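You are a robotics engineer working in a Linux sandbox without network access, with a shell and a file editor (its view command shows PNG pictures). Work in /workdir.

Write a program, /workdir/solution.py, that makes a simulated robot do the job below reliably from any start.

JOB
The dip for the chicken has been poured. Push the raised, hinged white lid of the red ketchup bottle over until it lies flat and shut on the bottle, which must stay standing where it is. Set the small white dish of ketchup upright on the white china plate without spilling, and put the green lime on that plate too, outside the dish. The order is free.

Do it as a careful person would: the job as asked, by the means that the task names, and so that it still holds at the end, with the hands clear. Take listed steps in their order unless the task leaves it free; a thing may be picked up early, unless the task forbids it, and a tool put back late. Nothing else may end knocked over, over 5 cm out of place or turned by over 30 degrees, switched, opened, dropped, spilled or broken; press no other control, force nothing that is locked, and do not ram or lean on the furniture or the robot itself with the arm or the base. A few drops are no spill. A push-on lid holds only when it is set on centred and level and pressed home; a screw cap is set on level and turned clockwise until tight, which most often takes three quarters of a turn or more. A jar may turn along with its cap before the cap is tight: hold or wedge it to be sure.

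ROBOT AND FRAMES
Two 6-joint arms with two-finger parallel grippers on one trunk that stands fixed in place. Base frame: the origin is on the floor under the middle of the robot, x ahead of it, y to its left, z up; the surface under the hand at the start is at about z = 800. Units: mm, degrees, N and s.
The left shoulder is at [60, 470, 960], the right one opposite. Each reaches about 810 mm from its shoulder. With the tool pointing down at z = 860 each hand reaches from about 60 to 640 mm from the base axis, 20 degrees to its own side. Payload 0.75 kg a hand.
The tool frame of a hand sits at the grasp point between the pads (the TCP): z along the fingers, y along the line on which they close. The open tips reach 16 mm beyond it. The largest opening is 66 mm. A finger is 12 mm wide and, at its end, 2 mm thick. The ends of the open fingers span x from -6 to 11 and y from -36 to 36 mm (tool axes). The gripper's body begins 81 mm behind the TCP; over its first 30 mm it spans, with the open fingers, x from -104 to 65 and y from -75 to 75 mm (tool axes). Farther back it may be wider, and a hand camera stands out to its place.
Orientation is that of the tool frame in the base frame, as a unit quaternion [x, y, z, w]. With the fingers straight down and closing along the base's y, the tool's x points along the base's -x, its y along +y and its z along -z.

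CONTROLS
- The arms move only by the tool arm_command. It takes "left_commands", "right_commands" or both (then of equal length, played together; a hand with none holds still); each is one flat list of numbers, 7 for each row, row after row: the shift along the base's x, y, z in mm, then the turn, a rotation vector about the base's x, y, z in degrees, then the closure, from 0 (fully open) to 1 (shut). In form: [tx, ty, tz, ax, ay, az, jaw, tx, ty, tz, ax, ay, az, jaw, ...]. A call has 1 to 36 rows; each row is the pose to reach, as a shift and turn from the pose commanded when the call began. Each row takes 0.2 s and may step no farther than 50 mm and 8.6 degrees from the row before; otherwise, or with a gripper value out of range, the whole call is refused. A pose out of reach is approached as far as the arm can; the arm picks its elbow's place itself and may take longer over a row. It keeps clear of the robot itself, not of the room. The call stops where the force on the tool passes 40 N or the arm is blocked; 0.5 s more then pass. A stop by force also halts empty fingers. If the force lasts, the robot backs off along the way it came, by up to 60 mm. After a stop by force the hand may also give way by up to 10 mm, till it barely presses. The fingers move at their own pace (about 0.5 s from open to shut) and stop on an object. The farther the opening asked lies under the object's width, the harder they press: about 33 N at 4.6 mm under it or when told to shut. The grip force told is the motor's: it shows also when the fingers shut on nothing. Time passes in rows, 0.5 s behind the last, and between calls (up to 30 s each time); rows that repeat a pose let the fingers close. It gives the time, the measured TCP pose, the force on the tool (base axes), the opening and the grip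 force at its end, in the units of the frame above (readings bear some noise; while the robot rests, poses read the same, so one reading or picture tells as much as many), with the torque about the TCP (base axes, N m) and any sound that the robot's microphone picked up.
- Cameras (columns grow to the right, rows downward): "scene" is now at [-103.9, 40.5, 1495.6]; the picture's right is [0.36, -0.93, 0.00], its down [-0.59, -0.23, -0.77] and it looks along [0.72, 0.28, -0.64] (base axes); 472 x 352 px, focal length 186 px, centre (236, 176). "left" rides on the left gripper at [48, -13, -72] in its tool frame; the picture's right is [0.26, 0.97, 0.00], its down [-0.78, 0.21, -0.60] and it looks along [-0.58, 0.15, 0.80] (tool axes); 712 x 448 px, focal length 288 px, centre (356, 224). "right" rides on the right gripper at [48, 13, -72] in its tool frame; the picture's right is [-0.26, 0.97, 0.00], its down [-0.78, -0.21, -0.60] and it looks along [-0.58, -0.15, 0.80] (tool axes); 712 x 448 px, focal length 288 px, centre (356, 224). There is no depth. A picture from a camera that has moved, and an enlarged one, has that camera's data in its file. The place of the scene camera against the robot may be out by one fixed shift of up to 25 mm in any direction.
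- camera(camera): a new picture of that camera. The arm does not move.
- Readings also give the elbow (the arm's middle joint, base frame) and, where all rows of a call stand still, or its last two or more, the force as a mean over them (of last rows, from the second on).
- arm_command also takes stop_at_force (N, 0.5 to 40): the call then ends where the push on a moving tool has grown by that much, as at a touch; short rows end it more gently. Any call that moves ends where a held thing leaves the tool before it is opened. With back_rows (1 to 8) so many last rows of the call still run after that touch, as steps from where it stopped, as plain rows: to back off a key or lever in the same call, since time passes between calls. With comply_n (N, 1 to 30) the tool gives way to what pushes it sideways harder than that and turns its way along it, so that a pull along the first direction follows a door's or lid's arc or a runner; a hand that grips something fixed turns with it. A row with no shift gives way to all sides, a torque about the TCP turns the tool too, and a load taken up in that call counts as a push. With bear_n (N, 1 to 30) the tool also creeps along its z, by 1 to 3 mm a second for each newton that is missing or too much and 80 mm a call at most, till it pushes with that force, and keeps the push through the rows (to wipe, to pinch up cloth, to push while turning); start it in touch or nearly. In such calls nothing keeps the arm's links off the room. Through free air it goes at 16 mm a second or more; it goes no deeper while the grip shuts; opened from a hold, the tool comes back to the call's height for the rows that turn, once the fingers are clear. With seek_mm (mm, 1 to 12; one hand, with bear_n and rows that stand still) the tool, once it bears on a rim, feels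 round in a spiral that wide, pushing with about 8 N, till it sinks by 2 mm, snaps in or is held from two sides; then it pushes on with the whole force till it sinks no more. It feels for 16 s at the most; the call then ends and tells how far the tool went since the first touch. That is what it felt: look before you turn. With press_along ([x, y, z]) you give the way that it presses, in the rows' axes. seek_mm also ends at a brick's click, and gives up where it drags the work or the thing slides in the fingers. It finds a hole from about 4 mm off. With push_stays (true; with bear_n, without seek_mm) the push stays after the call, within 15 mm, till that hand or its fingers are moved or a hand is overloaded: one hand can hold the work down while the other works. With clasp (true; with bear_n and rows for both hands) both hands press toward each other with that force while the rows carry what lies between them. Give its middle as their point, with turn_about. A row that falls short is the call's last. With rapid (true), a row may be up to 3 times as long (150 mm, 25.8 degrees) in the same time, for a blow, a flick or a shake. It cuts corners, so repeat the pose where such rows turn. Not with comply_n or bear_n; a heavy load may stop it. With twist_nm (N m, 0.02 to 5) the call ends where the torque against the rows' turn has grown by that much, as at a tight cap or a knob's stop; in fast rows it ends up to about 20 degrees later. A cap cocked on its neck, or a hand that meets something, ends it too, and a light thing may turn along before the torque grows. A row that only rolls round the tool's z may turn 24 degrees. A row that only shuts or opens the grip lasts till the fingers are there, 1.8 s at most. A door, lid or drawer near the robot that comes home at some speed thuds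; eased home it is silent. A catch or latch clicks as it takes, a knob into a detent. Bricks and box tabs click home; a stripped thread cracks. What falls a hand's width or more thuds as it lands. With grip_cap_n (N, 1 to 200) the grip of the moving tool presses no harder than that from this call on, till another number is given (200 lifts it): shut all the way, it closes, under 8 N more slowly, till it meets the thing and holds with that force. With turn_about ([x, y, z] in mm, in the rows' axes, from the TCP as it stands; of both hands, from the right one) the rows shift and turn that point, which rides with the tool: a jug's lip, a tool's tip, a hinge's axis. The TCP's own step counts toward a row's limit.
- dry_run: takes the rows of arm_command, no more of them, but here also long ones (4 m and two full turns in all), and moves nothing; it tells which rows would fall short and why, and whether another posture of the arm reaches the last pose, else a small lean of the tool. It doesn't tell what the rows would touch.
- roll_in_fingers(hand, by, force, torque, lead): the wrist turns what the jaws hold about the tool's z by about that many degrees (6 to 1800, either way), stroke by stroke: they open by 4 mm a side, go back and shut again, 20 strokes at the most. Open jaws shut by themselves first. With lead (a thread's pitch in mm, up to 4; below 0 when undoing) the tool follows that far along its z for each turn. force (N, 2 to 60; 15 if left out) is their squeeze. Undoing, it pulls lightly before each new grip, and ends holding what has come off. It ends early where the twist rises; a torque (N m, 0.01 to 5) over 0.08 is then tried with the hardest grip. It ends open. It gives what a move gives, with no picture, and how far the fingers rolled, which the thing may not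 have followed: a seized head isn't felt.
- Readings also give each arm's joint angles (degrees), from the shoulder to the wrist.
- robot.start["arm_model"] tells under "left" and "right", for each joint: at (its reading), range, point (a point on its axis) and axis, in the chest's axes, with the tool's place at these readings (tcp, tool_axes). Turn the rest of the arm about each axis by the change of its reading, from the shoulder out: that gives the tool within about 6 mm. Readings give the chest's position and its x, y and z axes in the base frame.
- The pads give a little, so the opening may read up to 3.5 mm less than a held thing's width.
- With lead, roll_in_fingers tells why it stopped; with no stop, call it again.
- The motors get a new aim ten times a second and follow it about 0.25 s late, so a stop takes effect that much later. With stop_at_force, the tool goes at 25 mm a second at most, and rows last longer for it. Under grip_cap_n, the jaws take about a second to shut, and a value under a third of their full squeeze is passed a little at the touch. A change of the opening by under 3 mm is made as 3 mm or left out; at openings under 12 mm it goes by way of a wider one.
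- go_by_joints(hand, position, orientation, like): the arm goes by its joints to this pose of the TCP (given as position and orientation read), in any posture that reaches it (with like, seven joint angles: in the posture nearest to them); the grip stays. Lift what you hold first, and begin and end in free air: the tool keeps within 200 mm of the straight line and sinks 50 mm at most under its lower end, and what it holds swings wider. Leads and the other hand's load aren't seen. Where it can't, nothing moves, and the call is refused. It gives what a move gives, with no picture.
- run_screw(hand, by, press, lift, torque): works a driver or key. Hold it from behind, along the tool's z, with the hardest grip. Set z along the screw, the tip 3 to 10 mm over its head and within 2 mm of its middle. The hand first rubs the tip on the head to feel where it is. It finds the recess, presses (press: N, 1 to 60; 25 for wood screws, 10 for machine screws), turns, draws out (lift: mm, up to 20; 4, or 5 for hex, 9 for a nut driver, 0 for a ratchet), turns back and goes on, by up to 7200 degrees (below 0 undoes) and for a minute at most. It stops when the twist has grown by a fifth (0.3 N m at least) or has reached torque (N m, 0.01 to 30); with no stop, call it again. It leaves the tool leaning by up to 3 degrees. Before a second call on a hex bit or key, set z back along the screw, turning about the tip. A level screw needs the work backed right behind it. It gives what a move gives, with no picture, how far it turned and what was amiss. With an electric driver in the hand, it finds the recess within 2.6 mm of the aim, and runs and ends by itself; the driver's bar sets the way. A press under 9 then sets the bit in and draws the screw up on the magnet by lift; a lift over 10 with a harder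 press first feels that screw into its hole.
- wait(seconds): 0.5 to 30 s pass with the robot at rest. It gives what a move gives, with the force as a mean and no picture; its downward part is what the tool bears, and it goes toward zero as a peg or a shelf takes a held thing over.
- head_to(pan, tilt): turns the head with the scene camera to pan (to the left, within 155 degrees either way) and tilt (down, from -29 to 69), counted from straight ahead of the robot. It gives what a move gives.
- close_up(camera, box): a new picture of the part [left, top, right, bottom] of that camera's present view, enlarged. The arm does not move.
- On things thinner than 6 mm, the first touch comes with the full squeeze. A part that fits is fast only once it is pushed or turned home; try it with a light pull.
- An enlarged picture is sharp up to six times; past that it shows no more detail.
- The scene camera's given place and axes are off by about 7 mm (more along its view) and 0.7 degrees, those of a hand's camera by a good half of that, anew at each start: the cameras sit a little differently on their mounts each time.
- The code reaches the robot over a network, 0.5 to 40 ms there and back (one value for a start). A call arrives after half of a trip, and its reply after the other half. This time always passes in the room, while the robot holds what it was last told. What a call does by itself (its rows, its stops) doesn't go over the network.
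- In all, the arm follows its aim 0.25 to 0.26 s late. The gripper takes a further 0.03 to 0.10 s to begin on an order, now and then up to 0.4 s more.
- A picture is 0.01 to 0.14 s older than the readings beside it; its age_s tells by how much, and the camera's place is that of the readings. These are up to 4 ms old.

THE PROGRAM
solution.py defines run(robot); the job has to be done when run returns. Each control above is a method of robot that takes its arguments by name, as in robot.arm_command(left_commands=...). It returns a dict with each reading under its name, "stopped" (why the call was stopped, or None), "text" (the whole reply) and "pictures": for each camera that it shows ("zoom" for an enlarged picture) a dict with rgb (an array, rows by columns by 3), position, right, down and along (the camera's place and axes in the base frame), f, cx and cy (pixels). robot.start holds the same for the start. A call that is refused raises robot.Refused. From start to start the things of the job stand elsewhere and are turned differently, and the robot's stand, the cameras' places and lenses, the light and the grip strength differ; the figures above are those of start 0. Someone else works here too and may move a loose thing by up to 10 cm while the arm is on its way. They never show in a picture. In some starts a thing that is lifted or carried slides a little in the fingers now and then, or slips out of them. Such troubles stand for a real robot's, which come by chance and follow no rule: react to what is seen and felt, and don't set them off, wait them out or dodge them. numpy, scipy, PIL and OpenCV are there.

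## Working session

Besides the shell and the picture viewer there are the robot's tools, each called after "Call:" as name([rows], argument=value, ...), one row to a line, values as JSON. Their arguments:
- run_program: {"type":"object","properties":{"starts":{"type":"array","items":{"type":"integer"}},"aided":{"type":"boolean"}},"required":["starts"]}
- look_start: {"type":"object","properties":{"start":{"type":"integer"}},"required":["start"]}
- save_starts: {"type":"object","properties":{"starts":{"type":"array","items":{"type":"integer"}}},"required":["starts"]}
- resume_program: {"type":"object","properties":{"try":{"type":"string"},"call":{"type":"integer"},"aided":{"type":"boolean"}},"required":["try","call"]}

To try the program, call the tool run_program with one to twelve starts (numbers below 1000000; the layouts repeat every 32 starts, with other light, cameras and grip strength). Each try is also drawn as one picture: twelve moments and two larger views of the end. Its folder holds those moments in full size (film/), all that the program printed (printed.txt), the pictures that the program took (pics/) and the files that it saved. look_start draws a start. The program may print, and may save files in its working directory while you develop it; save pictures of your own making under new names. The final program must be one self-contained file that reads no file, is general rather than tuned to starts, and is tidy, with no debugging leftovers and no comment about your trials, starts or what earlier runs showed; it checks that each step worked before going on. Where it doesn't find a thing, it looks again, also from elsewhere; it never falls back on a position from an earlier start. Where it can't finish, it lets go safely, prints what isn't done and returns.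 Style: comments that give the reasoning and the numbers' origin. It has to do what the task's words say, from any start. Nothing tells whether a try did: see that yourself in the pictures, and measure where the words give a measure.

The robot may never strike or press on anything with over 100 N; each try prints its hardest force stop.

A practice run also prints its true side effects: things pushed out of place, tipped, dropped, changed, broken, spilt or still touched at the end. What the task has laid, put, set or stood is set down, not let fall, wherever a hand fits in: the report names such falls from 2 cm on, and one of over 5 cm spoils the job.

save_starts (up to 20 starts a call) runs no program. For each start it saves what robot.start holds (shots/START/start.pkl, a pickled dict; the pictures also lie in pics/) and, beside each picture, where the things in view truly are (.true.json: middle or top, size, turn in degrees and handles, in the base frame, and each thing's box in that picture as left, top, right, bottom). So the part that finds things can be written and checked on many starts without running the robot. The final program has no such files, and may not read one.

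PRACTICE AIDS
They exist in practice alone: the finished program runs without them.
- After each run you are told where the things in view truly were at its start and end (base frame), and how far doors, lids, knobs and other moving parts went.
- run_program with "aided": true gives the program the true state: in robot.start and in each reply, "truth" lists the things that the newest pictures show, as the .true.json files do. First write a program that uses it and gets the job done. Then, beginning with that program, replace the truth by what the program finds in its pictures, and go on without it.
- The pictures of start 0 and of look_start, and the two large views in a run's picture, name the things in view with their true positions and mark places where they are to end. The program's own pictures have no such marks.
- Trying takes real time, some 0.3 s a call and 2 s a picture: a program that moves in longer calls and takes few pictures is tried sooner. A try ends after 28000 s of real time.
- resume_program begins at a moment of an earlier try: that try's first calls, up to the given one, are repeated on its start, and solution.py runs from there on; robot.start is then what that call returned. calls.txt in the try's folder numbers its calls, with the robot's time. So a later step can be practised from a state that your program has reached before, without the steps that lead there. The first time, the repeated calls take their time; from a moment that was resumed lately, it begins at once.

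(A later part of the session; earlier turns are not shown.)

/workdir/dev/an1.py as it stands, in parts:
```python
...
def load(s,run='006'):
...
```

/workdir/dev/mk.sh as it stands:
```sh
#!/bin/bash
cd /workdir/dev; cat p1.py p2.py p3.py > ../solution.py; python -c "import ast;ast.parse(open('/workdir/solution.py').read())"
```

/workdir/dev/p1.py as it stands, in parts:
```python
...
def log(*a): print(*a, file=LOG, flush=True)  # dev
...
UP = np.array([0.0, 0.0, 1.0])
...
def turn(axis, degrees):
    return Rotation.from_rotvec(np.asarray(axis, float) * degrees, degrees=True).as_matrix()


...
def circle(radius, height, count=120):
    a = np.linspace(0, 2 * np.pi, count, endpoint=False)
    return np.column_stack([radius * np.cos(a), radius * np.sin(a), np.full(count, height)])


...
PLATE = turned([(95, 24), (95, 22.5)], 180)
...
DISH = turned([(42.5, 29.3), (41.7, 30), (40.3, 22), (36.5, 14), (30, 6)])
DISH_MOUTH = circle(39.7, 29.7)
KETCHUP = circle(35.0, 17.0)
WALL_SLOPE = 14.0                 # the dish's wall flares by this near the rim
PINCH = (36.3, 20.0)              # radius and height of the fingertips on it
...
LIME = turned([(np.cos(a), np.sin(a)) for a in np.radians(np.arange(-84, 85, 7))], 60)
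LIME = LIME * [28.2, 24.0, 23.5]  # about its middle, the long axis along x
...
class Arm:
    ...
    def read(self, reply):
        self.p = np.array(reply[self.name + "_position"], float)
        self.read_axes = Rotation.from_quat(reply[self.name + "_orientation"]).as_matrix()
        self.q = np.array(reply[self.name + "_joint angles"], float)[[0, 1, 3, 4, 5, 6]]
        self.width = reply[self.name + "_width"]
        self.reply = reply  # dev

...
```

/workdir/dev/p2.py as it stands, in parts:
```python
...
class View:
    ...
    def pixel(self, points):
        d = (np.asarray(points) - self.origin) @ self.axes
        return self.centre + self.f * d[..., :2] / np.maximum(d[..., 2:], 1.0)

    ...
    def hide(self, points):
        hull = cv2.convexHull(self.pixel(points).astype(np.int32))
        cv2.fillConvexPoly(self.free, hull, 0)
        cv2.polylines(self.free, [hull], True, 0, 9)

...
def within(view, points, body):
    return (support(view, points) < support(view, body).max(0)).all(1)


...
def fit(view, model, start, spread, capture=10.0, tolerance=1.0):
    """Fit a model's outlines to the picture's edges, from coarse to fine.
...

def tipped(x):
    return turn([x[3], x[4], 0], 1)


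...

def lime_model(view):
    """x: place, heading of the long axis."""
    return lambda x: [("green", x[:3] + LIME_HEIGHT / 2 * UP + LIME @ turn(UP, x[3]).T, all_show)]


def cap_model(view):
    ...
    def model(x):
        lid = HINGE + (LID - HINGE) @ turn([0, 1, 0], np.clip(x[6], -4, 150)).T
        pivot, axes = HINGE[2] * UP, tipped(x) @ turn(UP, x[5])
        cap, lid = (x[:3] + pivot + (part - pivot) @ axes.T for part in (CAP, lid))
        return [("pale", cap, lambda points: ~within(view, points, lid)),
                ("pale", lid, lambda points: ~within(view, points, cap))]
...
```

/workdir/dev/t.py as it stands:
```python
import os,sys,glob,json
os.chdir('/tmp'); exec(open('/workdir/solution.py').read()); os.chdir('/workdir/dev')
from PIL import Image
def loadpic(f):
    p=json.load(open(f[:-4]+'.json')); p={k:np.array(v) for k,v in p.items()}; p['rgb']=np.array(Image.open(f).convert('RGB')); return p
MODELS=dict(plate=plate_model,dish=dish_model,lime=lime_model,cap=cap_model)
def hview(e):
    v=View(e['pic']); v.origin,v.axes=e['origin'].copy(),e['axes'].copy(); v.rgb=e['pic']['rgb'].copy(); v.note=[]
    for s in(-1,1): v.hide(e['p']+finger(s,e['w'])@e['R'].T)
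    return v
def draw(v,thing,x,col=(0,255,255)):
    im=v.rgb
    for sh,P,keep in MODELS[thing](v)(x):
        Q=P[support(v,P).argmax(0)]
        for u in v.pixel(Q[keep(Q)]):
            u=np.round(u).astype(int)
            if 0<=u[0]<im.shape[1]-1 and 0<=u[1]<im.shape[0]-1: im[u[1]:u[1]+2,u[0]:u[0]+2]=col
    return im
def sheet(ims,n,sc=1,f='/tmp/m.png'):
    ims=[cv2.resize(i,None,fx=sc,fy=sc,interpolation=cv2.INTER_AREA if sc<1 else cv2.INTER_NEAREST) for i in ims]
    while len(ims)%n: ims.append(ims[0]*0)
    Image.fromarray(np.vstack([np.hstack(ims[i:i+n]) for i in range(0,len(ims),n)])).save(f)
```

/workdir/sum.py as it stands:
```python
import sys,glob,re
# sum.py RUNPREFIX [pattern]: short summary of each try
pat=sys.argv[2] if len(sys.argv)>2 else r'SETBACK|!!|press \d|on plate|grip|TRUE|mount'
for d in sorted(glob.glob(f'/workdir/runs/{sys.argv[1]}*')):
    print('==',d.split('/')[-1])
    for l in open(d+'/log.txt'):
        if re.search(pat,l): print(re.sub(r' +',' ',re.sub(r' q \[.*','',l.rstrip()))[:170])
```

```bash
cd /workdir; for r in 017 018 019; do python sum.py $r '^press|TRUE.*bottle.* t[1-9]' ; done | cut -c1-110 | head -230
```

```text
== 017_start19
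press 2 [ 445.1 -112.2 1023.5] [ 6.8 -8.5 11.7]
press 4 [ 444.9 -111.3 1023.6] [ 7.5 -10.5 16. ]
press 6 [ 443.3 -110.7 1022.1] [ 3.3 -5.7 17.3] heard: click
 TRUE plate [441, 45, 812] y93 t0 | bottle [450, -121, 898] y-90 t0 | lime [400, 45, 836] y-171 t14 | p dish [
== 017_start27
 TRUE bottle [447, -81, 898] y-90 t2 | ip lid [444, -81, 1003] ang 5.1
press 2 [ 448.7 -77.6 1020.2] [ 13.3 -18.1 16.1]
press 4 [ 447.8 -75.6 1020.5] [ 13.1 -16.8 21.2]
press 6 [ 447.6 -74.7 1020.5] [-3.8 7.7 13.3]
press 8 [ 447.5 -73.1 1020.5] [-0.6 1.4 19.7]
press 10 [ 448. -73.4 1020.2] [ 14.1 -19. 31.3]
press 13 [ 448.6 -72. 1020.1] [-1.4 4.1 25.1]
 TRUE bottle [450, -82, 898] y-90 t0 | p dish [503, 103, 824] y163 t3
== 017_start3
 TRUE bottle [400, 49, 898] y-90 t0 | p dish [457, 201, 856] y-109 t1
 TRUE bottle [400, 49, 898] y-90 t0 | lime [388, 220, 834] y176 t5
== 017_start4
press 2 [ 399.8 -31.1 1017.5] [ 7.4 -10. 17.2]
 TRUE bottle [401, -32, 898] y-90 t1 | ip lid [401, -33, 1002] ang 4.0
press 4 [ 399. -30.3 1017.3] [ 0.3 1.2 13.9]
press 6 [ 398.9 -30. 1017.2] [ 7.8 -12.1 24.2]
press 8 [ 398.6 -29.4 1015.6] [ 9.7 -15.9 27.4] heard: click
== 017_start5
press 2 [ 442.8 -47.7 1023.8] [-2. 1.8 -1.5]
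press 4 [ 442.8 -47.8 1023.7] [ 9.5 -13.2 8.1]
press 6 [ 441.2 -47.1 1023.6] [ 7.7 -12.6 10.3]
 TRUE bottle [449, -51, 898] y-90 t1 | ip lid [448, -50, 1002] ang 3.6
press 8 [ 440.2 -46.4 1021.8] [ 5.6 -9.6 13.4] heard: click
 TRUE bottle [450, -52, 898] y-90 t0 | lime [452, 144, 855] y173 t2
== 017_start8
press 2 [ 393.5 -6.4 1022.7] [ 5.8 -8.9 17.1]
press 4 [ 392.7 -6. 1021.1] [ 3.9 -5. 15.3] heard: click
 TRUE bottle [400, 1, 898] y-90 t0 | lime [404, 330, 823] y178 t0 | p dish [458, 169, 888] y-41 t3
 TRUE bottle [400, 1, 898] y-90 t0 | lime [390, 182, 834] y-178 t2
== 018_start32
press 2 [ 438.9 -86.7 1026.4] [ 2.9 -3.9 9.4]
press 4 [ 438.2 -85.8 1026.1] [ 1.1 -1.5 11.4]
press 6 [ 437.9 -85.3 1025.8] [-0.7 3.4 14.7]
press 8 [ 437.7 -84.5 1024.1] [ 12.3 -16.1 26.5] heard: click
 TRUE bottle [450, -88, 898] y-90 t0 | ip lid [450, -88, 1000] ang -0.0 | lime [439, 103, 854] y170 t2
== 018_start36
press 2 [ 395.5 -29.6 1017.3] [ 4. -7. 14.2]
 TRUE bottle [401, -32, 898] y-90 t1 | ip lid [402, -33, 1002] ang 3.4
press 4 [ 394.3 -28.7 1015.5] [ 0.8 -3.2 14.3] heard: click
 TRUE plate [430, 149, 812] y-90 t0 | bottle [400, -31, 898] y-90 t0 | lime [389, 146, 850] y-2 t4
== 018_start38
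press 2 [ 452.4 -58.5 1019.8] [ 7.3 -8.3 13.2]
press 4 [ 451.5 -56.4 1020. ] [-2.4 4.2 11.5]
press 6 [ 451.9 -56.2 1019.9] [ 2. -2.4 17.4]
press 8 [ 452.7 -55.4 1019.4] [ 11.4 -13.8 25.5]
press 10 [ 452. -54.7 1018.1] [ 4.3 -6.2 24.9] heard: click
 TRUE bottle [450, -75, 898] y-90 t0 | ip lid [450, -75, 1000] ang -0.0 | lime [435, 115, 850] y-7 t1
== 018_start39
press 2 [ 445.4 37.3 1008.1] [ 2.1 -4.2 9. ]
press 4 [ 445.5 37.4 1008.1] [-2.4 2.5 7.5]
press 6 [ 445.5 37.5 1008.1] [ 0.7 -2.3 11.6]
press 8 [ 445.3 37.6 1008.1] [ 10.7 -12.1 21.4]
press 10 [ 445.1 37.8 1008. ] [ 12.9 -15.2 25. ]
press 13 [ 444.6 38.2 1008.2] [ 4.5 -5.8 24.1]
press 16 [ 444.1 39. 1008.3] [ 0.4 -2.5 27.4]
 TRUE bottle [449, 28, 898] y-90 t1 | ip lid [478, 28, 1015] ang 110.0
press 19 [ 443.9 39.3 1008.3] [ 5.3 -8.2 35.1]
press 2 [ 444.8 36.6 1007.9] [-5.3 4.7 3.4]
press 4 [ 444.9 36.7 1007.9] [-5.3 4.8 5.1]
press 6 [ 444.7 36.8 1008. ] [-9.2 8.2 7.9]
press 8 [ 445. 36.8 1008. ] [ 3.5 -6.2 20. ]
press 10 [ 445. 36.9 1008. ] [-1.3 1.8 16.8]
press 13 [ 444.3 37.5 1008.2] [-0.7 -0.2 20.5]
press 16 [ 444. 37.4 1008.2] [ 1.2 -3.6 29.7]
press 19 [ 444. 37.7 1008.3] [ 2.6 -3.3 33.7]
 TRUE bottle [450, 27, 898] y-90 t0 | p dish [508, 210, 822] y69 t1
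== 018_start40
press 2 [ 389.7 -7. 1023.5] [ 4.1 -7.9 16.6]
 TRUE bottle [401, 0, 898] y-90 t1 | ip lid [402, 0, 1002] ang 4.0
press 4 [ 388.7 -6.2 1023.1] [ 0.1 -1. 16.6]
press 6 [ 388.1 -5.3 1022.7] [ 6.8 -12. 25.9]
press 8 [ 387.6 -5. 1021. ] [ 1.9 -0.9 21. ] heard: click
== 018_start59
press 2 [ 445. -77.6 1020.4] [ 11.2 -12.3 13.5]
press 4 [ 444.1 -75.9 1020.6] [ 6.3 -7.9 17.3]
press 6 [ 444.8 -75.4 1020.3] [ 1.3 -0.6 17.3]
press 8 [ 442.9 -75.8 1018.6] [ 3.1 -3.8 21.1] heard: click
 TRUE plate [475, 104, 812] y93 t0 | bottle [450, -82, 898] y-90 t0 | lime [434, 109, 835] y178 t6 | p dish [5
== 019_start39
 TRUE bottle [450, 27, 898] y-90 t0 | p dish [500, 203, 824] y52 t7
== 019_start41
press 2 [ 341.1 -16.9 1020.6] [ 0.4 -2.6 12.9] heard: click
 TRUE bottle [350, -15, 898] y-90 t0 | lime [233, 375, 823] y-173 t0 | p dish [330, 285, 819] y55 t12
 TRUE bottle [350, -15, 898] y-90 t0 | lime [219, 136, 861] y-152 t7
 TRUE plate [278, 157, 813] y-110 t0 | bottle [350, -15, 898] y-90 t0 | p dish [343, 211, 841] y80 t3
 TRUE bottle [350, -15, 898] y-90 t0 | lime [242, 156, 894] y-156 t2
== 019_start43
press 2 [ 387.5 -52.5 1023.2] [ 4.3 -10.9 5.1]
press 4 [ 387. -52.3 1023. ] [ 1.4 -6.1 5.6]
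press 6 [ 386.7 -51.4 1022.6] [ 2.1 -3.2 8.6]
press 8 [ 385.5 -50.8 1022.6] [ 8. -15.6 16.6]
 TRUE plate [436, 101, 812] y-89 t0 | bottle [399, -50, 898] y-90 t1 | ip lid [398, -49, 1002] ang 3.4
press 10 [ 384.7 -49.7 1020.8] [ 2.9 -7.5 16.4] heard: click
 TRUE bottle [400, -51, 898] y-90 t0 | lime [395, 107, 834] y-11 t5 | p dish [465, 96, 822] y32 t1
== 019_start46
press 2 [ 391.9 50.9 1024.1] [ 5.2 -9.2 18.1]
 TRUE bottle [401, 50, 898] y-90 t1 | ip lid [403, 49, 1002] ang 3.9
press 4 [ 392. 51.7 1023.8] [ 3.8 -6.4 21.4]
 TRUE bottle [401, 51, 898] y-90 t1 | ip lid [402, 50, 1002] ang 3.6
press 6 [ 390.1 52.1 1021.5] [ 1.6 -2.3 21.6] heard: click
== 019_start47
press 2 [ 400.1 -7.4 1026.8] [ 6.4 -11.3 16.5]
 TRUE bottle [409, -11, 898] y-90 t1 | ip lid [410, -11, 1002] ang 3.6
press 4 [ 399.2 -6.9 1026.1] [ 0.1 -3.6 16.4]
press 6 [ 398.3 -6.3 1024.5] [-0.3 -1. 17.1] heard: click
== 019_start48
press 2 [ 335.2 -101.9 1029.8] [ 4.4 -9. 4.6]
press 4 [ 334.2 -101.5 1029.7] [ 4.3 -6.1 7. ]
press 6 [ 333.6 -101.1 1029.6] [ 6.2 -12.8 12.7]
 TRUE plate [392, 98, 812] y-87 t0 | bottle [349, -95, 898] y-90 t1 | ip lid [348, -95, 1002] ang 4.3
press 8 [ 332.1 -99.9 1029.5] [ 2.9 -6.6 13.5]
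 TRUE bottle [348, -95, 898] y-90 t1 | ip lid [347, -94, 1002] ang 4.1 | lime [233, 100, 823] y84 t0
press 10 [ 330.9 -99.3 1029.5] [ 3. -10.5 18.8]
 TRUE bottle [348, -95, 898] y-90 t2 | ip lid [345, -93, 1002] ang 3.9 | p dish [261, 276, 815] y64 t0
press 13 [ 330.4 -98.5 1029.3] [ 7.8 -20.2 28.7]
 TRUE bottle [348, -94, 898] y-90 t2 | ip lid [345, -92, 1002] ang 3.4
press 16 [ 328.6 -97.9 1027. ] [-2.6 1. 21.2] heard: click
 TRUE bottle [347, -94, 899] y-90 t2 | ip lid [343, -92, 1001] ang -0.0
 TRUE bottle [350, -96, 898] y-90 t0 | lime [351, 110, 855] y169 t3
== 019_start49
press 2 [ 429.6 -107. 1029. ] [ 9.8 -15.2 14.2]
press 4 [ 428.9 -105.8 1028.6] [ 2.5 -3. 13.4]
press 6 [ 428.5 -105.4 1028.3] [ 11. -17.6 22.9]
press 8 [ 427.7 -104.3 1026.4] [-3.4 5.8 16.2] heard: click
 TRUE bottle [450, -98, 898] y-90 t0 | ip lid [450, -98, 1000] ang -0.0 | lime [441, 92, 834] y-15 t5 | p dish
== 019_start50
press 2 [ 435.5 -55.9 1026.7] [ 2.8 -3.4 1.4]
press 4 [ 434.2 -54.8 1026.8] [-4.2 6.1 1. ]
 TRUE bottle [449, -49, 898] y-90 t1 | ip lid [447, -48, 1002] ang 4.6
press 6 [ 433.1 -55.4 1026.5] [ 10.1 -16.3 15.8]
 TRUE plate [480, 130, 812] y-90 t0 | bottle [448, -50, 898] y-90 t1 | ip lid [446, -49, 1002] ang 4.5
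press 8 [ 432.1 -55.1 1026.3] [ 2.3 -5.6 12.5]
 TRUE bottle [448, -49, 898] y-90 t1 | ip lid [445, -49, 1002] ang 4.3 | lime [342, 292, 823] y-89 t0
press 10 [ 432.4 -54.4 1026.6] [ 8.9 -14. 19.9]
press 13 [ 431.1 -54.2 1026. ] [ 4.9 -6.8 22.4]
 TRUE bottle [447, -49, 898] y-90 t2 | ip lid [444, -48, 1002] ang 3.7
press 16 [ 429.2 -53.2 1024.2] [-3.4 3.2 20.5] heard: click
 TRUE bottle [446, -49, 898] y-90 t2 | ip lid [442, -47, 1001] ang -0.0
 TRUE bottle [450, -50, 898] y-90 t0 | lime [438, 137, 848] y-8 t1
```

View /workdir/runs/019_start41/film.png

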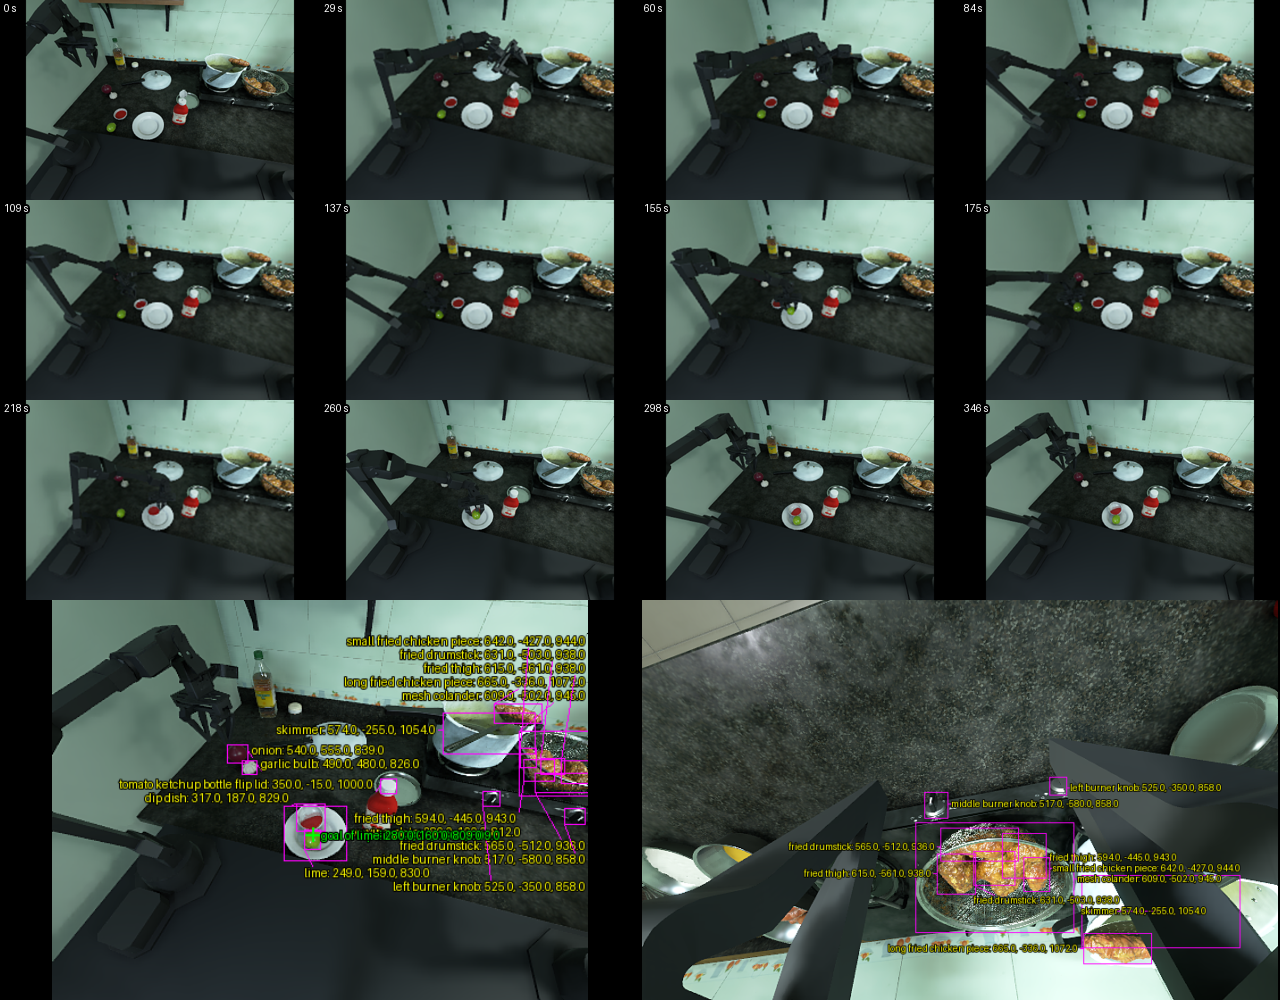

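```bash
cd /workdir/dev; cp p1.py p1_v4.py; cp p2.py p2_v4.py; cp p3.py p3_v4.py; python - <<'E'
s=open('p2.py').read()
old=s[s.index('def tipped(x):'):s.index('def lime_model')]
new='''def tipped(tilt):
    """The turn by a small tilt about x and y."""
    return turn([tilt[0], tilt[1], 0], 1)


def plate_model(view):
    """x: place, the picture's tilt about x and y."""
    return lambda x: [("white", x[:3] + PLATE @ tipped(x[3:5]).T, all_show)]


def dish_model(view):
    """x: place, the picture's tilt about x and y, and the dish's own.

    The ketchup stays level in a dish that leans, which tells the two tilts
    apart.  The near wall hides some of the ketchup's edge.
    """
    def model(x):
        outward, leaning = circle(1, 0), tipped(x[5:7])
        rise = -(outward @ leaning[2]) / leaning[2, 2]      # of the ketchup, for a millimetre outward
        radius = KETCHUP_RADIUS / (1 - BOWL_FLARE * np.clip(rise, -0.5, 0.5))
        edge = radius[:, None] * (outward + rise[:, None] * UP) + KETCHUP_LEVEL * UP
        body, ketchup, mouth = (x[:3] + part @ (tipped(x[3:5]) @ leaning).T for part in (DISH, edge, DISH_MOUTH))
        return [("white", body, all_show),
                ("red", ketchup, lambda points: within(view, points, mouth)),
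                ("red", mouth, lambda points: within(view, points, ketchup))]
    return model


'''
s=s.replace(old,new).replace("tipped(x) @ turn(UP, x[5])","tipped(x[3:5]) @ turn(UP, x[5])")
open('p2.py','w').write(s)
s=open('p1.py').read()
s=s.replace("KETCHUP = circle(35.0, 17.0)\n","KETCHUP_RADIUS, KETCHUP_LEVEL = 35.0, 17.0\nBOWL_FLARE = 0.45                 # the inside widens by this for each millimetre of height\n")
open('p1.py','w').write(s)
E
./mk.sh; cat > dishb.py <<'E'
from t import *
import t
D=pickle.load(open('../runs/019_start41/log.pkl','rb'))
ims=[]
for i in (14,15,16,17,18,19,20,21,22,23,24,25,26):
    e=D['pics'][i]; v=hview(e); th,x=e['fits'][0]
    tr=[(np.round(k['centre']),k['tilt']) for k in e['truth'] if k['name'].startswith('dip')]
    for fl in (0.45,):
        t.BOWL_FLARE=fl
        r=fit(v,dish_model(v),np.r_[x[:3],0,0,0,0],[30,30,30,5,5,10,10])
        r2=fit(v,dish_model(v),r.x,[30,30,30,5,5,10,10])
        print(i,fl,r.x,r.on_edges,r.in_view,r2.x,r2.on_edges,tr)
    draw(v,'dish',r.x); c=v.pixel(r.x[:3]+[0,0,20]).astype(int); h=160
    ims.append(np.pad(v.rgb,((300,300),(300,300),(0,0)))[c[1]+300-h:c[1]+300+h,c[0]+300-h:c[0]+300+h].copy())
sheet(ims[1:],4,1)
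E
python dishb.py
```

```text
14 0.45 [327.8 354.7 800.3  -2.6   2.2   0.9  -0.2] 144 144 [327.8 354.7 800.4  -2.7   2.3   0.9  -0.2] 144 [(array([331., 357., 815.]), 0)]
15 0.45 [330.2 358.  800.7  -0.3   0.7   1.   -0.7] 93 101 [330.1 358.  800.7  -0.3   0.7   1.   -0.7] 93 [(array([331., 357., 815.]), 0)]
16 0.45 [330.8 357.  799.6  -0.7  -0.    0.6  -0.8] 90 103 [330.8 357.  799.6  -0.7  -0.    0.6  -0.8] 90 [(array([331., 357., 815.]), 0)]
17 0.45 [329.3 358.3 810.1   1.    1.4   0.8  -0.6] 77 79 [329.2 358.4 810.1   1.    1.4   0.8  -0.6] 77 [(array([330., 357., 826.]), 2)]
18 0.45 [338.5 282.4 808.5  -5.7   4.4  -4.3  -2.6] 65 90 [337.8 282.2 809.2  -5.9   5.1  -4.5  -2.7] 65 [(array([330., 285., 819.]), 12)]
19 0.45 [332.8 286.3 801.9  -6.2   3.3  -3.7  -0.6] 102 144 [332.7 286.2 802.   -6.5   3.3  -3.6  -0.5] 100 [(array([330., 285., 819.]), 12)]
20 0.45 [327.6 282.4 802.8  -4.5   3.7  -6.4   0.2] 53 96 [327.8 282.2 802.6  -4.6   3.8  -6.4  -0.1] 53 [(array([330., 285., 819.]), 12)]
21 0.45 [332.3 285.5 801.8  -5.5   3.9  -4.4  -1.3] 101 144 [332.2 285.5 801.9  -5.8   4.   -4.2  -1.2] 100 [(array([330., 285., 819.]), 12)]
22 0.45 [326.  281.5 802.8  -5.    3.5  -7.4   2.6] 60 93 [326.5 281.8 802.9  -5.    3.9  -7.    1.6] 60 [(array([330., 285., 819.]), 12)]
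23 0.45 [333.7 285.8 799.9  -5.7  -0.3  -3.1   0. ] 89 144 [333.7 285.7 800.   -6.1  -0.2  -3.2   0.1] 91 [(array([330., 285., 819.]), 12)]
24 0.45 [327.7 288.3 796.7  -0.    4.7  -5.6  -0.8] 65 95 [327.8 288.2 796.6  -0.1   5.1  -5.6  -1.1] 66 [(array([330., 285., 819.]), 12)]
25 0.45 [329.7 285.9 797.6   0.8   1.9  -5.5  -0.3] 64 98 [329.9 285.8 797.6   0.8   2.   -5.7  -0.7] 66 [(array([330., 285., 819.]), 12)]
26 0.45 [330.3 282.3 801.3   4.6   1.  -10.3   5.4] 34 87 [332.4 291.2 809.7   9.5   1.2  -5.1   1.4] 33 [(array([332., 285., 829.]), 9)]
```

View /tmp/m.png

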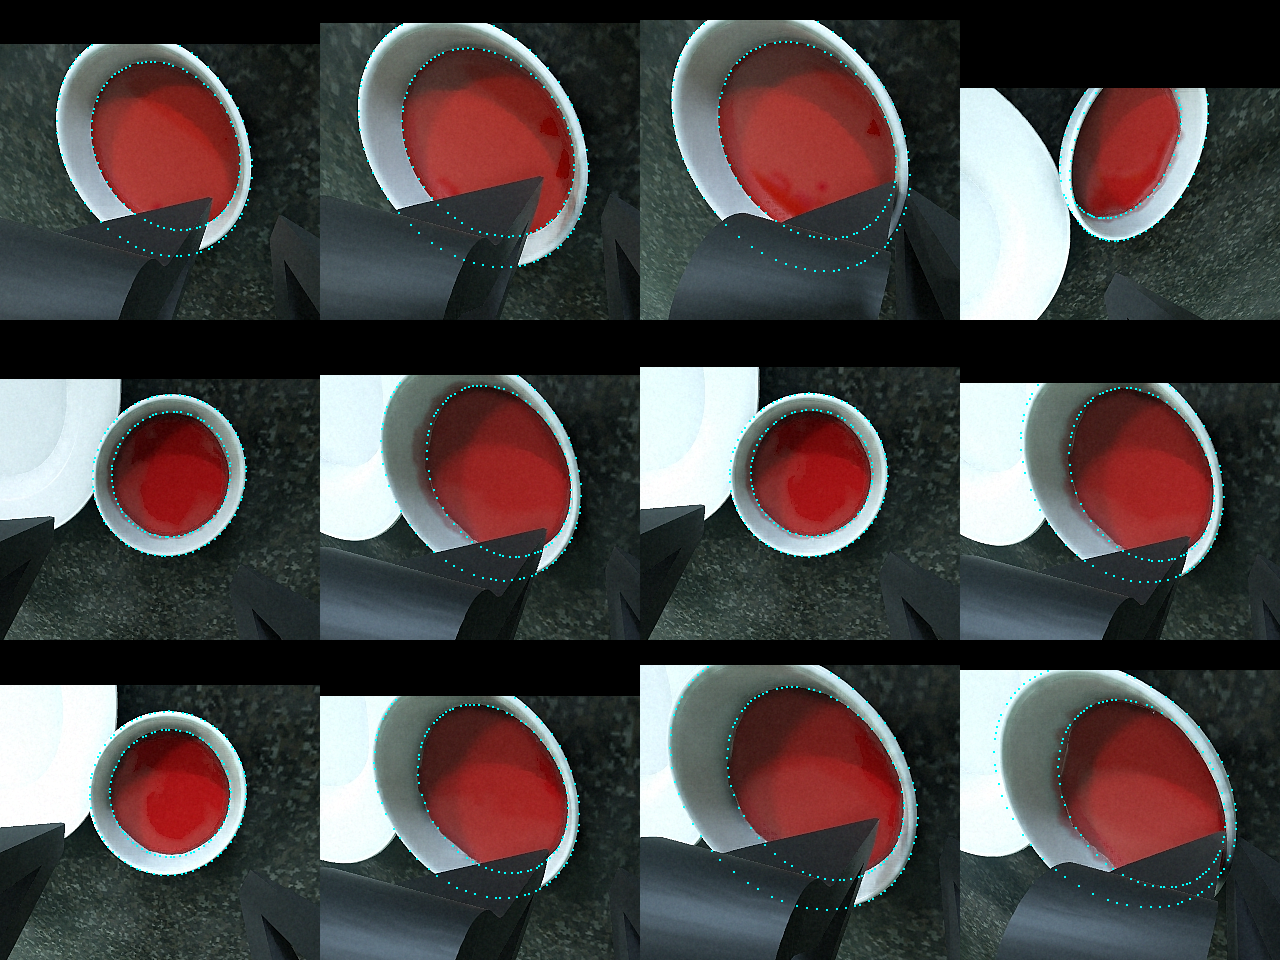

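```bash
cd /workdir/dev; cat > plateb.py <<'E'
from t import *
rows=[]
for d in sorted(glob.glob('../runs/01[789]_*')):
    D=pickle.load(open(d+'/log.pkl','rb'))
    last=None
    for i,e in enumerate(D['pics']):
        th=[f[0] for f in e['fits']]
        if th[:1]==['plate']: last=e['fits'][0][1]
        if len(th)==2 and th[1]=='plate' and th[0] in('dish','lime') and e['truth']:
            T={k['name']:np.array(k['centre']) for k in e['truth']}
            tp=[v for k,v in T.items() if 'serving' in k]; tt=[v for k,v in T.items() if k.startswith('dip' if th[0]=='dish' else 'lime')]
            if not tp or not tt: continue
            rows.append((d,i,e,th[0],tp[0]-[0,0,12],tt[0]-[0,0,15 if th[0]=='dish' else 23]))
print(len(rows))
pickle.dump(rows,open('/tmp/plateb.pkl','wb'))
E
python plateb.py; cat > plateb2.py <<'E'
from t import *
rows=pickle.load(open('/tmp/plateb.pkl','rb'))
rows=[r for r in rows if '019_start41' not in r[0]]
res={}
for d,i,e,th,tp,tt in rows:
    v=hview(e); xh=e['fits'][0][1]; xp=e['fits'][1][1]
    v.hide(xh[:3]+(DISH if th=='dish' else LIME+23*UP))
    for name,sp in dict(a=[30,30,3,.3,.3],b=[30,30,3,1,1],c=[30,30,5,2,2],d=[30,30,10,4,4]).items():
        r=fit(v,plate_model(v),np.r_[xp[:3]+[4,-4,0],0,0],sp,capture=25.)
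        rel=tipped(r.x[3:5]).T@(xh[:3]-r.x[:3])
        res.setdefault((th,name),[]).append(np.r_[rel-(tt-tp),r.x[3:5],r.on_edges,r.in_view])
np.set_printoptions(precision=2)
for k,a in sorted(res.items()):
    a=np.array(a); print(k,len(a),'mean',a.mean(0),'sd',a.std(0)[:5],'max',abs(a).max(0)[:5],'minshare',(a[:,5]/a[:,6]).min().round(2),a[:,5].min())
E
python plateb2.py
```

```text
129
('dish', 'a') 55 mean [-0.86  0.33 -1.22  0.01  0.02 12.87 13.55] sd [2.49 2.73 2.39 0.02 0.06] max [7.11 6.48 6.31 0.08 0.18] minshare 0.58 7.0
('dish', 'b') 55 mean [-0.94  0.32 -1.23  0.05  0.06 12.93 13.53] sd [2.43 2.63 2.36 0.15 0.33] max [7.27 6.23 6.21 0.57 1.02] minshare 0.54 7.0
('dish', 'c') 55 mean [-0.97  0.32 -1.18  0.12  0.06 13.13 13.53] sd [2.34 2.46 2.07 0.39 0.72] max [7.72 5.77 5.52 0.99 2.44] minshare 0.67 8.0
('dish', 'd') 55 mean [-1.09  0.36 -1.08  0.19  0.19 13.22 13.53] sd [2.22 2.34 1.79 0.73 1.03] max [8.12 4.88 5.17 1.67 3.77] minshare 0.85 9.0
('lime', 'a') 57 mean [-1.13  1.35 -1.61 -0.19 -0.15 41.7  42.53] sd [0.82 3.07 1.94 0.21 0.14] max [3.1  7.41 4.76 0.65 0.41] minshare 0.67 24.0
('lime', 'b') 57 mean [-1.12  1.22 -1.57 -0.4  -0.24 41.82 42.4 ] sd [0.81 2.96 1.93 0.42 0.25] max [3.06 6.84 4.75 1.23 1.21] minshare 0.83 30.0
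('lime', 'c') 57 mean [-1.11  1.2  -1.56 -0.43 -0.25 41.84 42.39] sd [0.81 2.95 1.93 0.45 0.26] max [3.06 6.74 4.75 1.37 1.28] minshare 0.86 31.0
('lime', 'd') 57 mean [-1.11  1.19 -1.56 -0.43 -0.25 41.89 42.42] sd [0.81 2.94 1.93 0.45 0.27] max [3.06 6.71 4.75 1.39 1.3 ] minshare 0.86 31.0
```

```bash
cd /workdir/dev; cp p1_v4.py p1.py; cp p2_v4.py p2.py; python - <<'E'
s=open('p2.py').read()
s=s.replace('''def tipped(x):
    return''','''def tipped(x):
    """The turn by the small tilt about x and y that follows the place in a model's numbers."""
    return''')
open('p2.py','w').write(s)
E
./mk.sh; cat > dishb.py <<'E'
from t import *
out=[]
for d in sorted(glob.glob('../runs/01[89]_*')):
  D=pickle.load(open(d+'/log.pkl','rb'))
  for i,e in enumerate(D['pics']):
    for th,x in e['fits']:
        if th!='dish': continue
        v=hview(e)
        tr=[k['tilt'] for k in e['truth'] if k['name'].startswith('dip')]
        a=[fit(v,dish_model(v),np.r_[x[:3]+[2,-2,0],0,0],[30,30,30,5,5],tolerance=tol) for tol in (1,2)]
        print(d[-11:],i,'w%.0f'%e['w'],tr,a[0].x[3:],a[1].x[3:],a[1].x[:3]-a[0].x[:3],a[0].on_edges,a[1].on_edges,a[1].in_view)
E
python dishb.py | awk '/start41/ || NR%3==0' | head -100
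```

```text
018_start32 16 w24 [0] [ 0.2 -0.2] [ 0.1 -0.1] [ 0.  -0.1 -0. ] 73 81 81
018_start32 19 w2 [0] [-0.6 -0.1] [-1.  -0.1] [-0.  -0.2 -0.3] 56 62 67
018_start32 28 w66 [1] [-0.8 -0.2] [-1.  -0.2] [ 0. -0. -0.] 111 122 142
018_start36 16 w24 [0] [-0.4 -0.1] [-0.4 -0.1] [-0. -0. -0.] 96 96 96
018_start36 19 w2 [2] [-0.1  0.1] [-0.1  0.2] [-0.  0.  0.] 63 65 77
018_start36 28 w66 [6] [ 0.  -5.9] [-0.1 -5.9] [ 0.1 -0.1 -0.1] 132 135 144
018_start38 17 w24 [0] [ 0.4 -0.3] [ 0.4 -0.3] [-0.  0. -0.] 102 103 117
018_start38 20 w3 [1] [ 2.  -2.8] [ 2.  -2.7] [-0.2  0.   0.2] 53 67 78
018_start38 29 w66 [1] [-0.6  0.6] [-0.7  0.6] [-0.1  0.   0.1] 115 130 142
018_start39 14 w24 [0] [-0.4  0. ] [-0.2  0.1] [-0.   0.2  0.1] 78 94 94
018_start39 17 w3 [1] [0.2 0.4] [0.2 0.4] [-0.   0.1  0.1] 64 69 77
018_start39 26 w66 [1] [-0.6 -1. ] [-0.7 -1.1] [ 0.1 -0.  -0.1] 138 141 144
018_start40 16 w24 [0] [-0.1 -0.3] [-0.2 -0.2] [ 0. -0. -0.] 84 88 88
018_start40 19 w3 [3] [ 0.3 -0.1] [0.4 0.1] [-0.   0.1  0.1] 63 65 77
018_start40 28 w66 [5] [-0.6 -3.6] [-0.8 -3.6] [-0.3 -0.3  0.3] 93 130 144
018_start59 16 w24 [0] [ 0.3 -0.1] [ 0.3 -0.1] [-0.  0. -0.] 100 101 115
018_start59 19 w2 [0] [ 2.5 -1.8] [ 2.4 -1.5] [-0.4 -0.   0.5] 54 68 80
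018_start59 28 w66 [1] [-2.2  1.2] [-2.1  0.8] [ 0.6 -0.  -0.9] 93 124 142
019_start39 17 w24 [0] [-6.5  3.5] [-6.6  3.4] [ 0.1  0.  -0.1] 80 97 97
019_start39 20 w3 [6] [-1.3  1.1] [-0.9  1.1] [-0.   0.4  0.5] 63 71 77
019_start39 29 w66 [0] [-1.   1.5] [-1.1  1. ] [0.2 0.  0.4] 115 142 143
019_start41 14 w66 [0] [-2.5  2.2] [-2.5  2.2] [ 0.  -0.  -0.1] 144 144 144
019_start41 15 w24 [0] [-0.4  0.3] [-0.5  0.3] [ 0.   0.  -0.1] 92 102 102
019_start41 16 w24 [0] [-0.6  0.1] [-0.5 -0. ] [0.1 0.1 0. ] 84 103 103
019_start41 17 w2 [2] [0.2 0. ] [0.3 0.5] [-0.3  0.4  0.6] 70 80 81
019_start41 18 w66 [12] [-10.2   4.5] [-9.8  4.8] [-0.1  0.1 -0.1] 53 73 91
019_start41 19 w66 [12] [-9.4  2.2] [-6.1  2.5] [-0.2  1.3 -0.4] 97 119 144
019_start41 20 w24 [12] [-6.   3.4] [-6.2  3.9] [-0.2 -0.4 -0.6] 43 56 95
019_start41 21 w66 [12] [-9.7  2.6] [-8.3  3. ] [-0.2  0.6  0.1] 97 108 144
019_start41 22 w24 [12] [-6.8  4.5] [-7.2  5. ] [-0.1 -0.3 -0.2] 46 60 93
019_start41 23 w66 [12] [-5.3 -0.7] [-5.4 -0.6] [-0.  -0.1  0.1] 83 119 144
019_start41 24 w25 [12] [-1.9  4.5] [-1.7  4.7] [ 0.   0.1 -0.2] 48 70 95
019_start41 25 w25 [12] [-1.   2.1] [-0.8  2. ] [0.1 0.1 0.1] 52 72 99
019_start41 26 w3 [9] [-0.8  3.9] [6.5 2.3] [0.6 7.2 9.7] 31 42 80
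019_start41 43 w66 [0] [ 8.8 -5.6] [ 9.  -5.4] [-0.2  0.   0.1] 126 142 142
019_start41 44 w66 [0] [ 7.9 -3.8] [ 8.  -3.8] [ 0.   0.  -0.1] 144 144 144
019_start41 45 w26 [0] [ 8.4 -3.4] [ 8.5 -3.6] [ 0.1  0.  -0.1] 68 72 72
019_start41 46 w66 [0] [ 8.4 -4.4] [ 8.4 -4.4] [-0.  0. -0.] 144 144 144
019_start41 47 w31 [0] [ 8.4 -4.5] [ 8.5 -4.5] [-0.  0. -0.] 110 117 122
019_start41 48 w26 [0] [ 8.4 -4.4] [ 8.5 -4.4] [-0.1 -0.1  0. ] 104 107 117
019_start41 49 w2 [1] [ 9.5 -3.2] [ 8.8 -3.1] [-0.1 -0.5  0.4] 62 73 79
019_start41 50 w2 [3] [ 3.9 -0.1] [ 3.8 -0.2] [ 0.  0. -0.] 55 62 78
019_start41 51 w2 [3] [3.8 0.1] [3.7 0.2] [-0.1 -0.2  0.1] 54 65 78
019_start41 52 w2 [5] [-0.5 -8. ] [-0.7 -8.4] [ 0.   0.3 -0.2] 43 65 78
019_start41 53 w2 [2] [ 1.  -6.5] [ 0.8 -6.7] [-0.   0.2 -0.3] 46 58 76
019_start41 54 w66 [0] [ 9.2 -4. ] [ 9.1 -3.9] [-0.1 -0.1  0. ] 84 100 144
019_start41 55 w25 [0] [ 8.6 -5.5] [ 8.6 -5.6] [-0.2 -0.   0.1] 69 90 114
019_start41 56 w66 [0] [ 8.7 -4.6] [ 8.6 -4.6] [-0.  -0.1  0.1] 94 108 144
019_start41 57 w24 [0] [ 8.4 -5.3] [ 7.3 -4.7] [-2.3 -1.6  2.5] 68 76 113
019_start43 16 w24 [0] [-0.2  0.3] [-0.2  0.3] [ 0.  0. -0.] 91 100 100
019_start43 19 w3 [1] [ 0.5 -0.1] [ 0.6 -0.2] [ 0.  -0.  -0.1] 66 71 79
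019_start43 22 w66 [1] [ 1.6 -1.8] [ 1.5 -2.1] [ 0.1 -0.  -0.2] 124 137 142
019_start46 15 w24 [0] [ 0.5 -0. ] [ 0.5 -0.1] [ 0. -0. -0.] 89 92 92
019_start46 18 w4 [0] [ 0.7 -0.1] [ 1.  -0.1] [0.  0.  0.1] 56 58 70
019_start46 21 w66 [0] [ 0.6 -0.2] [ 0.5 -0.4] [ 0.  -0.  -0.1] 131 139 142
019_start47 15 w24 [0] [-0.4  0.4] [-0.2  0.3] [ 0.  0. -0.] 99 103 116
019_start47 18 w2 [1] [-0.5  1.6] [-0.6  1.6] [-0. -0.  0.] 65 68 81
019_start47 21 w66 [0] [-0.7  0.7] [-0.9  0.5] [-0.  -0.1  0.1] 124 140 142
019_start48 17 w24 [0] [-0.3  0.3] [-0.2  0.2] [-0.1  0.   0. ] 95 112 115
019_start48 20 w4 [3] [1.8 0.5] [1.6 0.7] [-0.3 -0.   0.4] 47 65 79
019_start48 23 w66 [0] [ 0.9 -0.5] [ 0.7 -0.6] [ 0.  -0.1 -0.3] 124 142 142
019_start49 15 w24 [0] [0.7 0.3] [0.8 0.1] [0.1 0.  0.1] 93 101 101
019_start49 18 w3 [3] [ 1.4 -0. ] [ 1.6 -0. ] [-0.   0.2  0.3] 54 72 75
019_start49 21 w66 [1] [-1.9 -2. ] [-2.  -2.1] [-0. -0.  0.] 121 131 143
019_start50 15 w24 [0] [0.7 0.6] [0.7 0.6] [ 0.  0. -0.] 89 96 96
019_start50 18 w2 [2] [ 1.4 -0.9] [ 1.5 -0.7] [-0.2  0.4  0.5] 52 65 73
019_start50 21 w66 [1] [-0.3 -3.4] [-0.4 -3.7] [ 0.1 -0.  -0.2] 125 131 142
```

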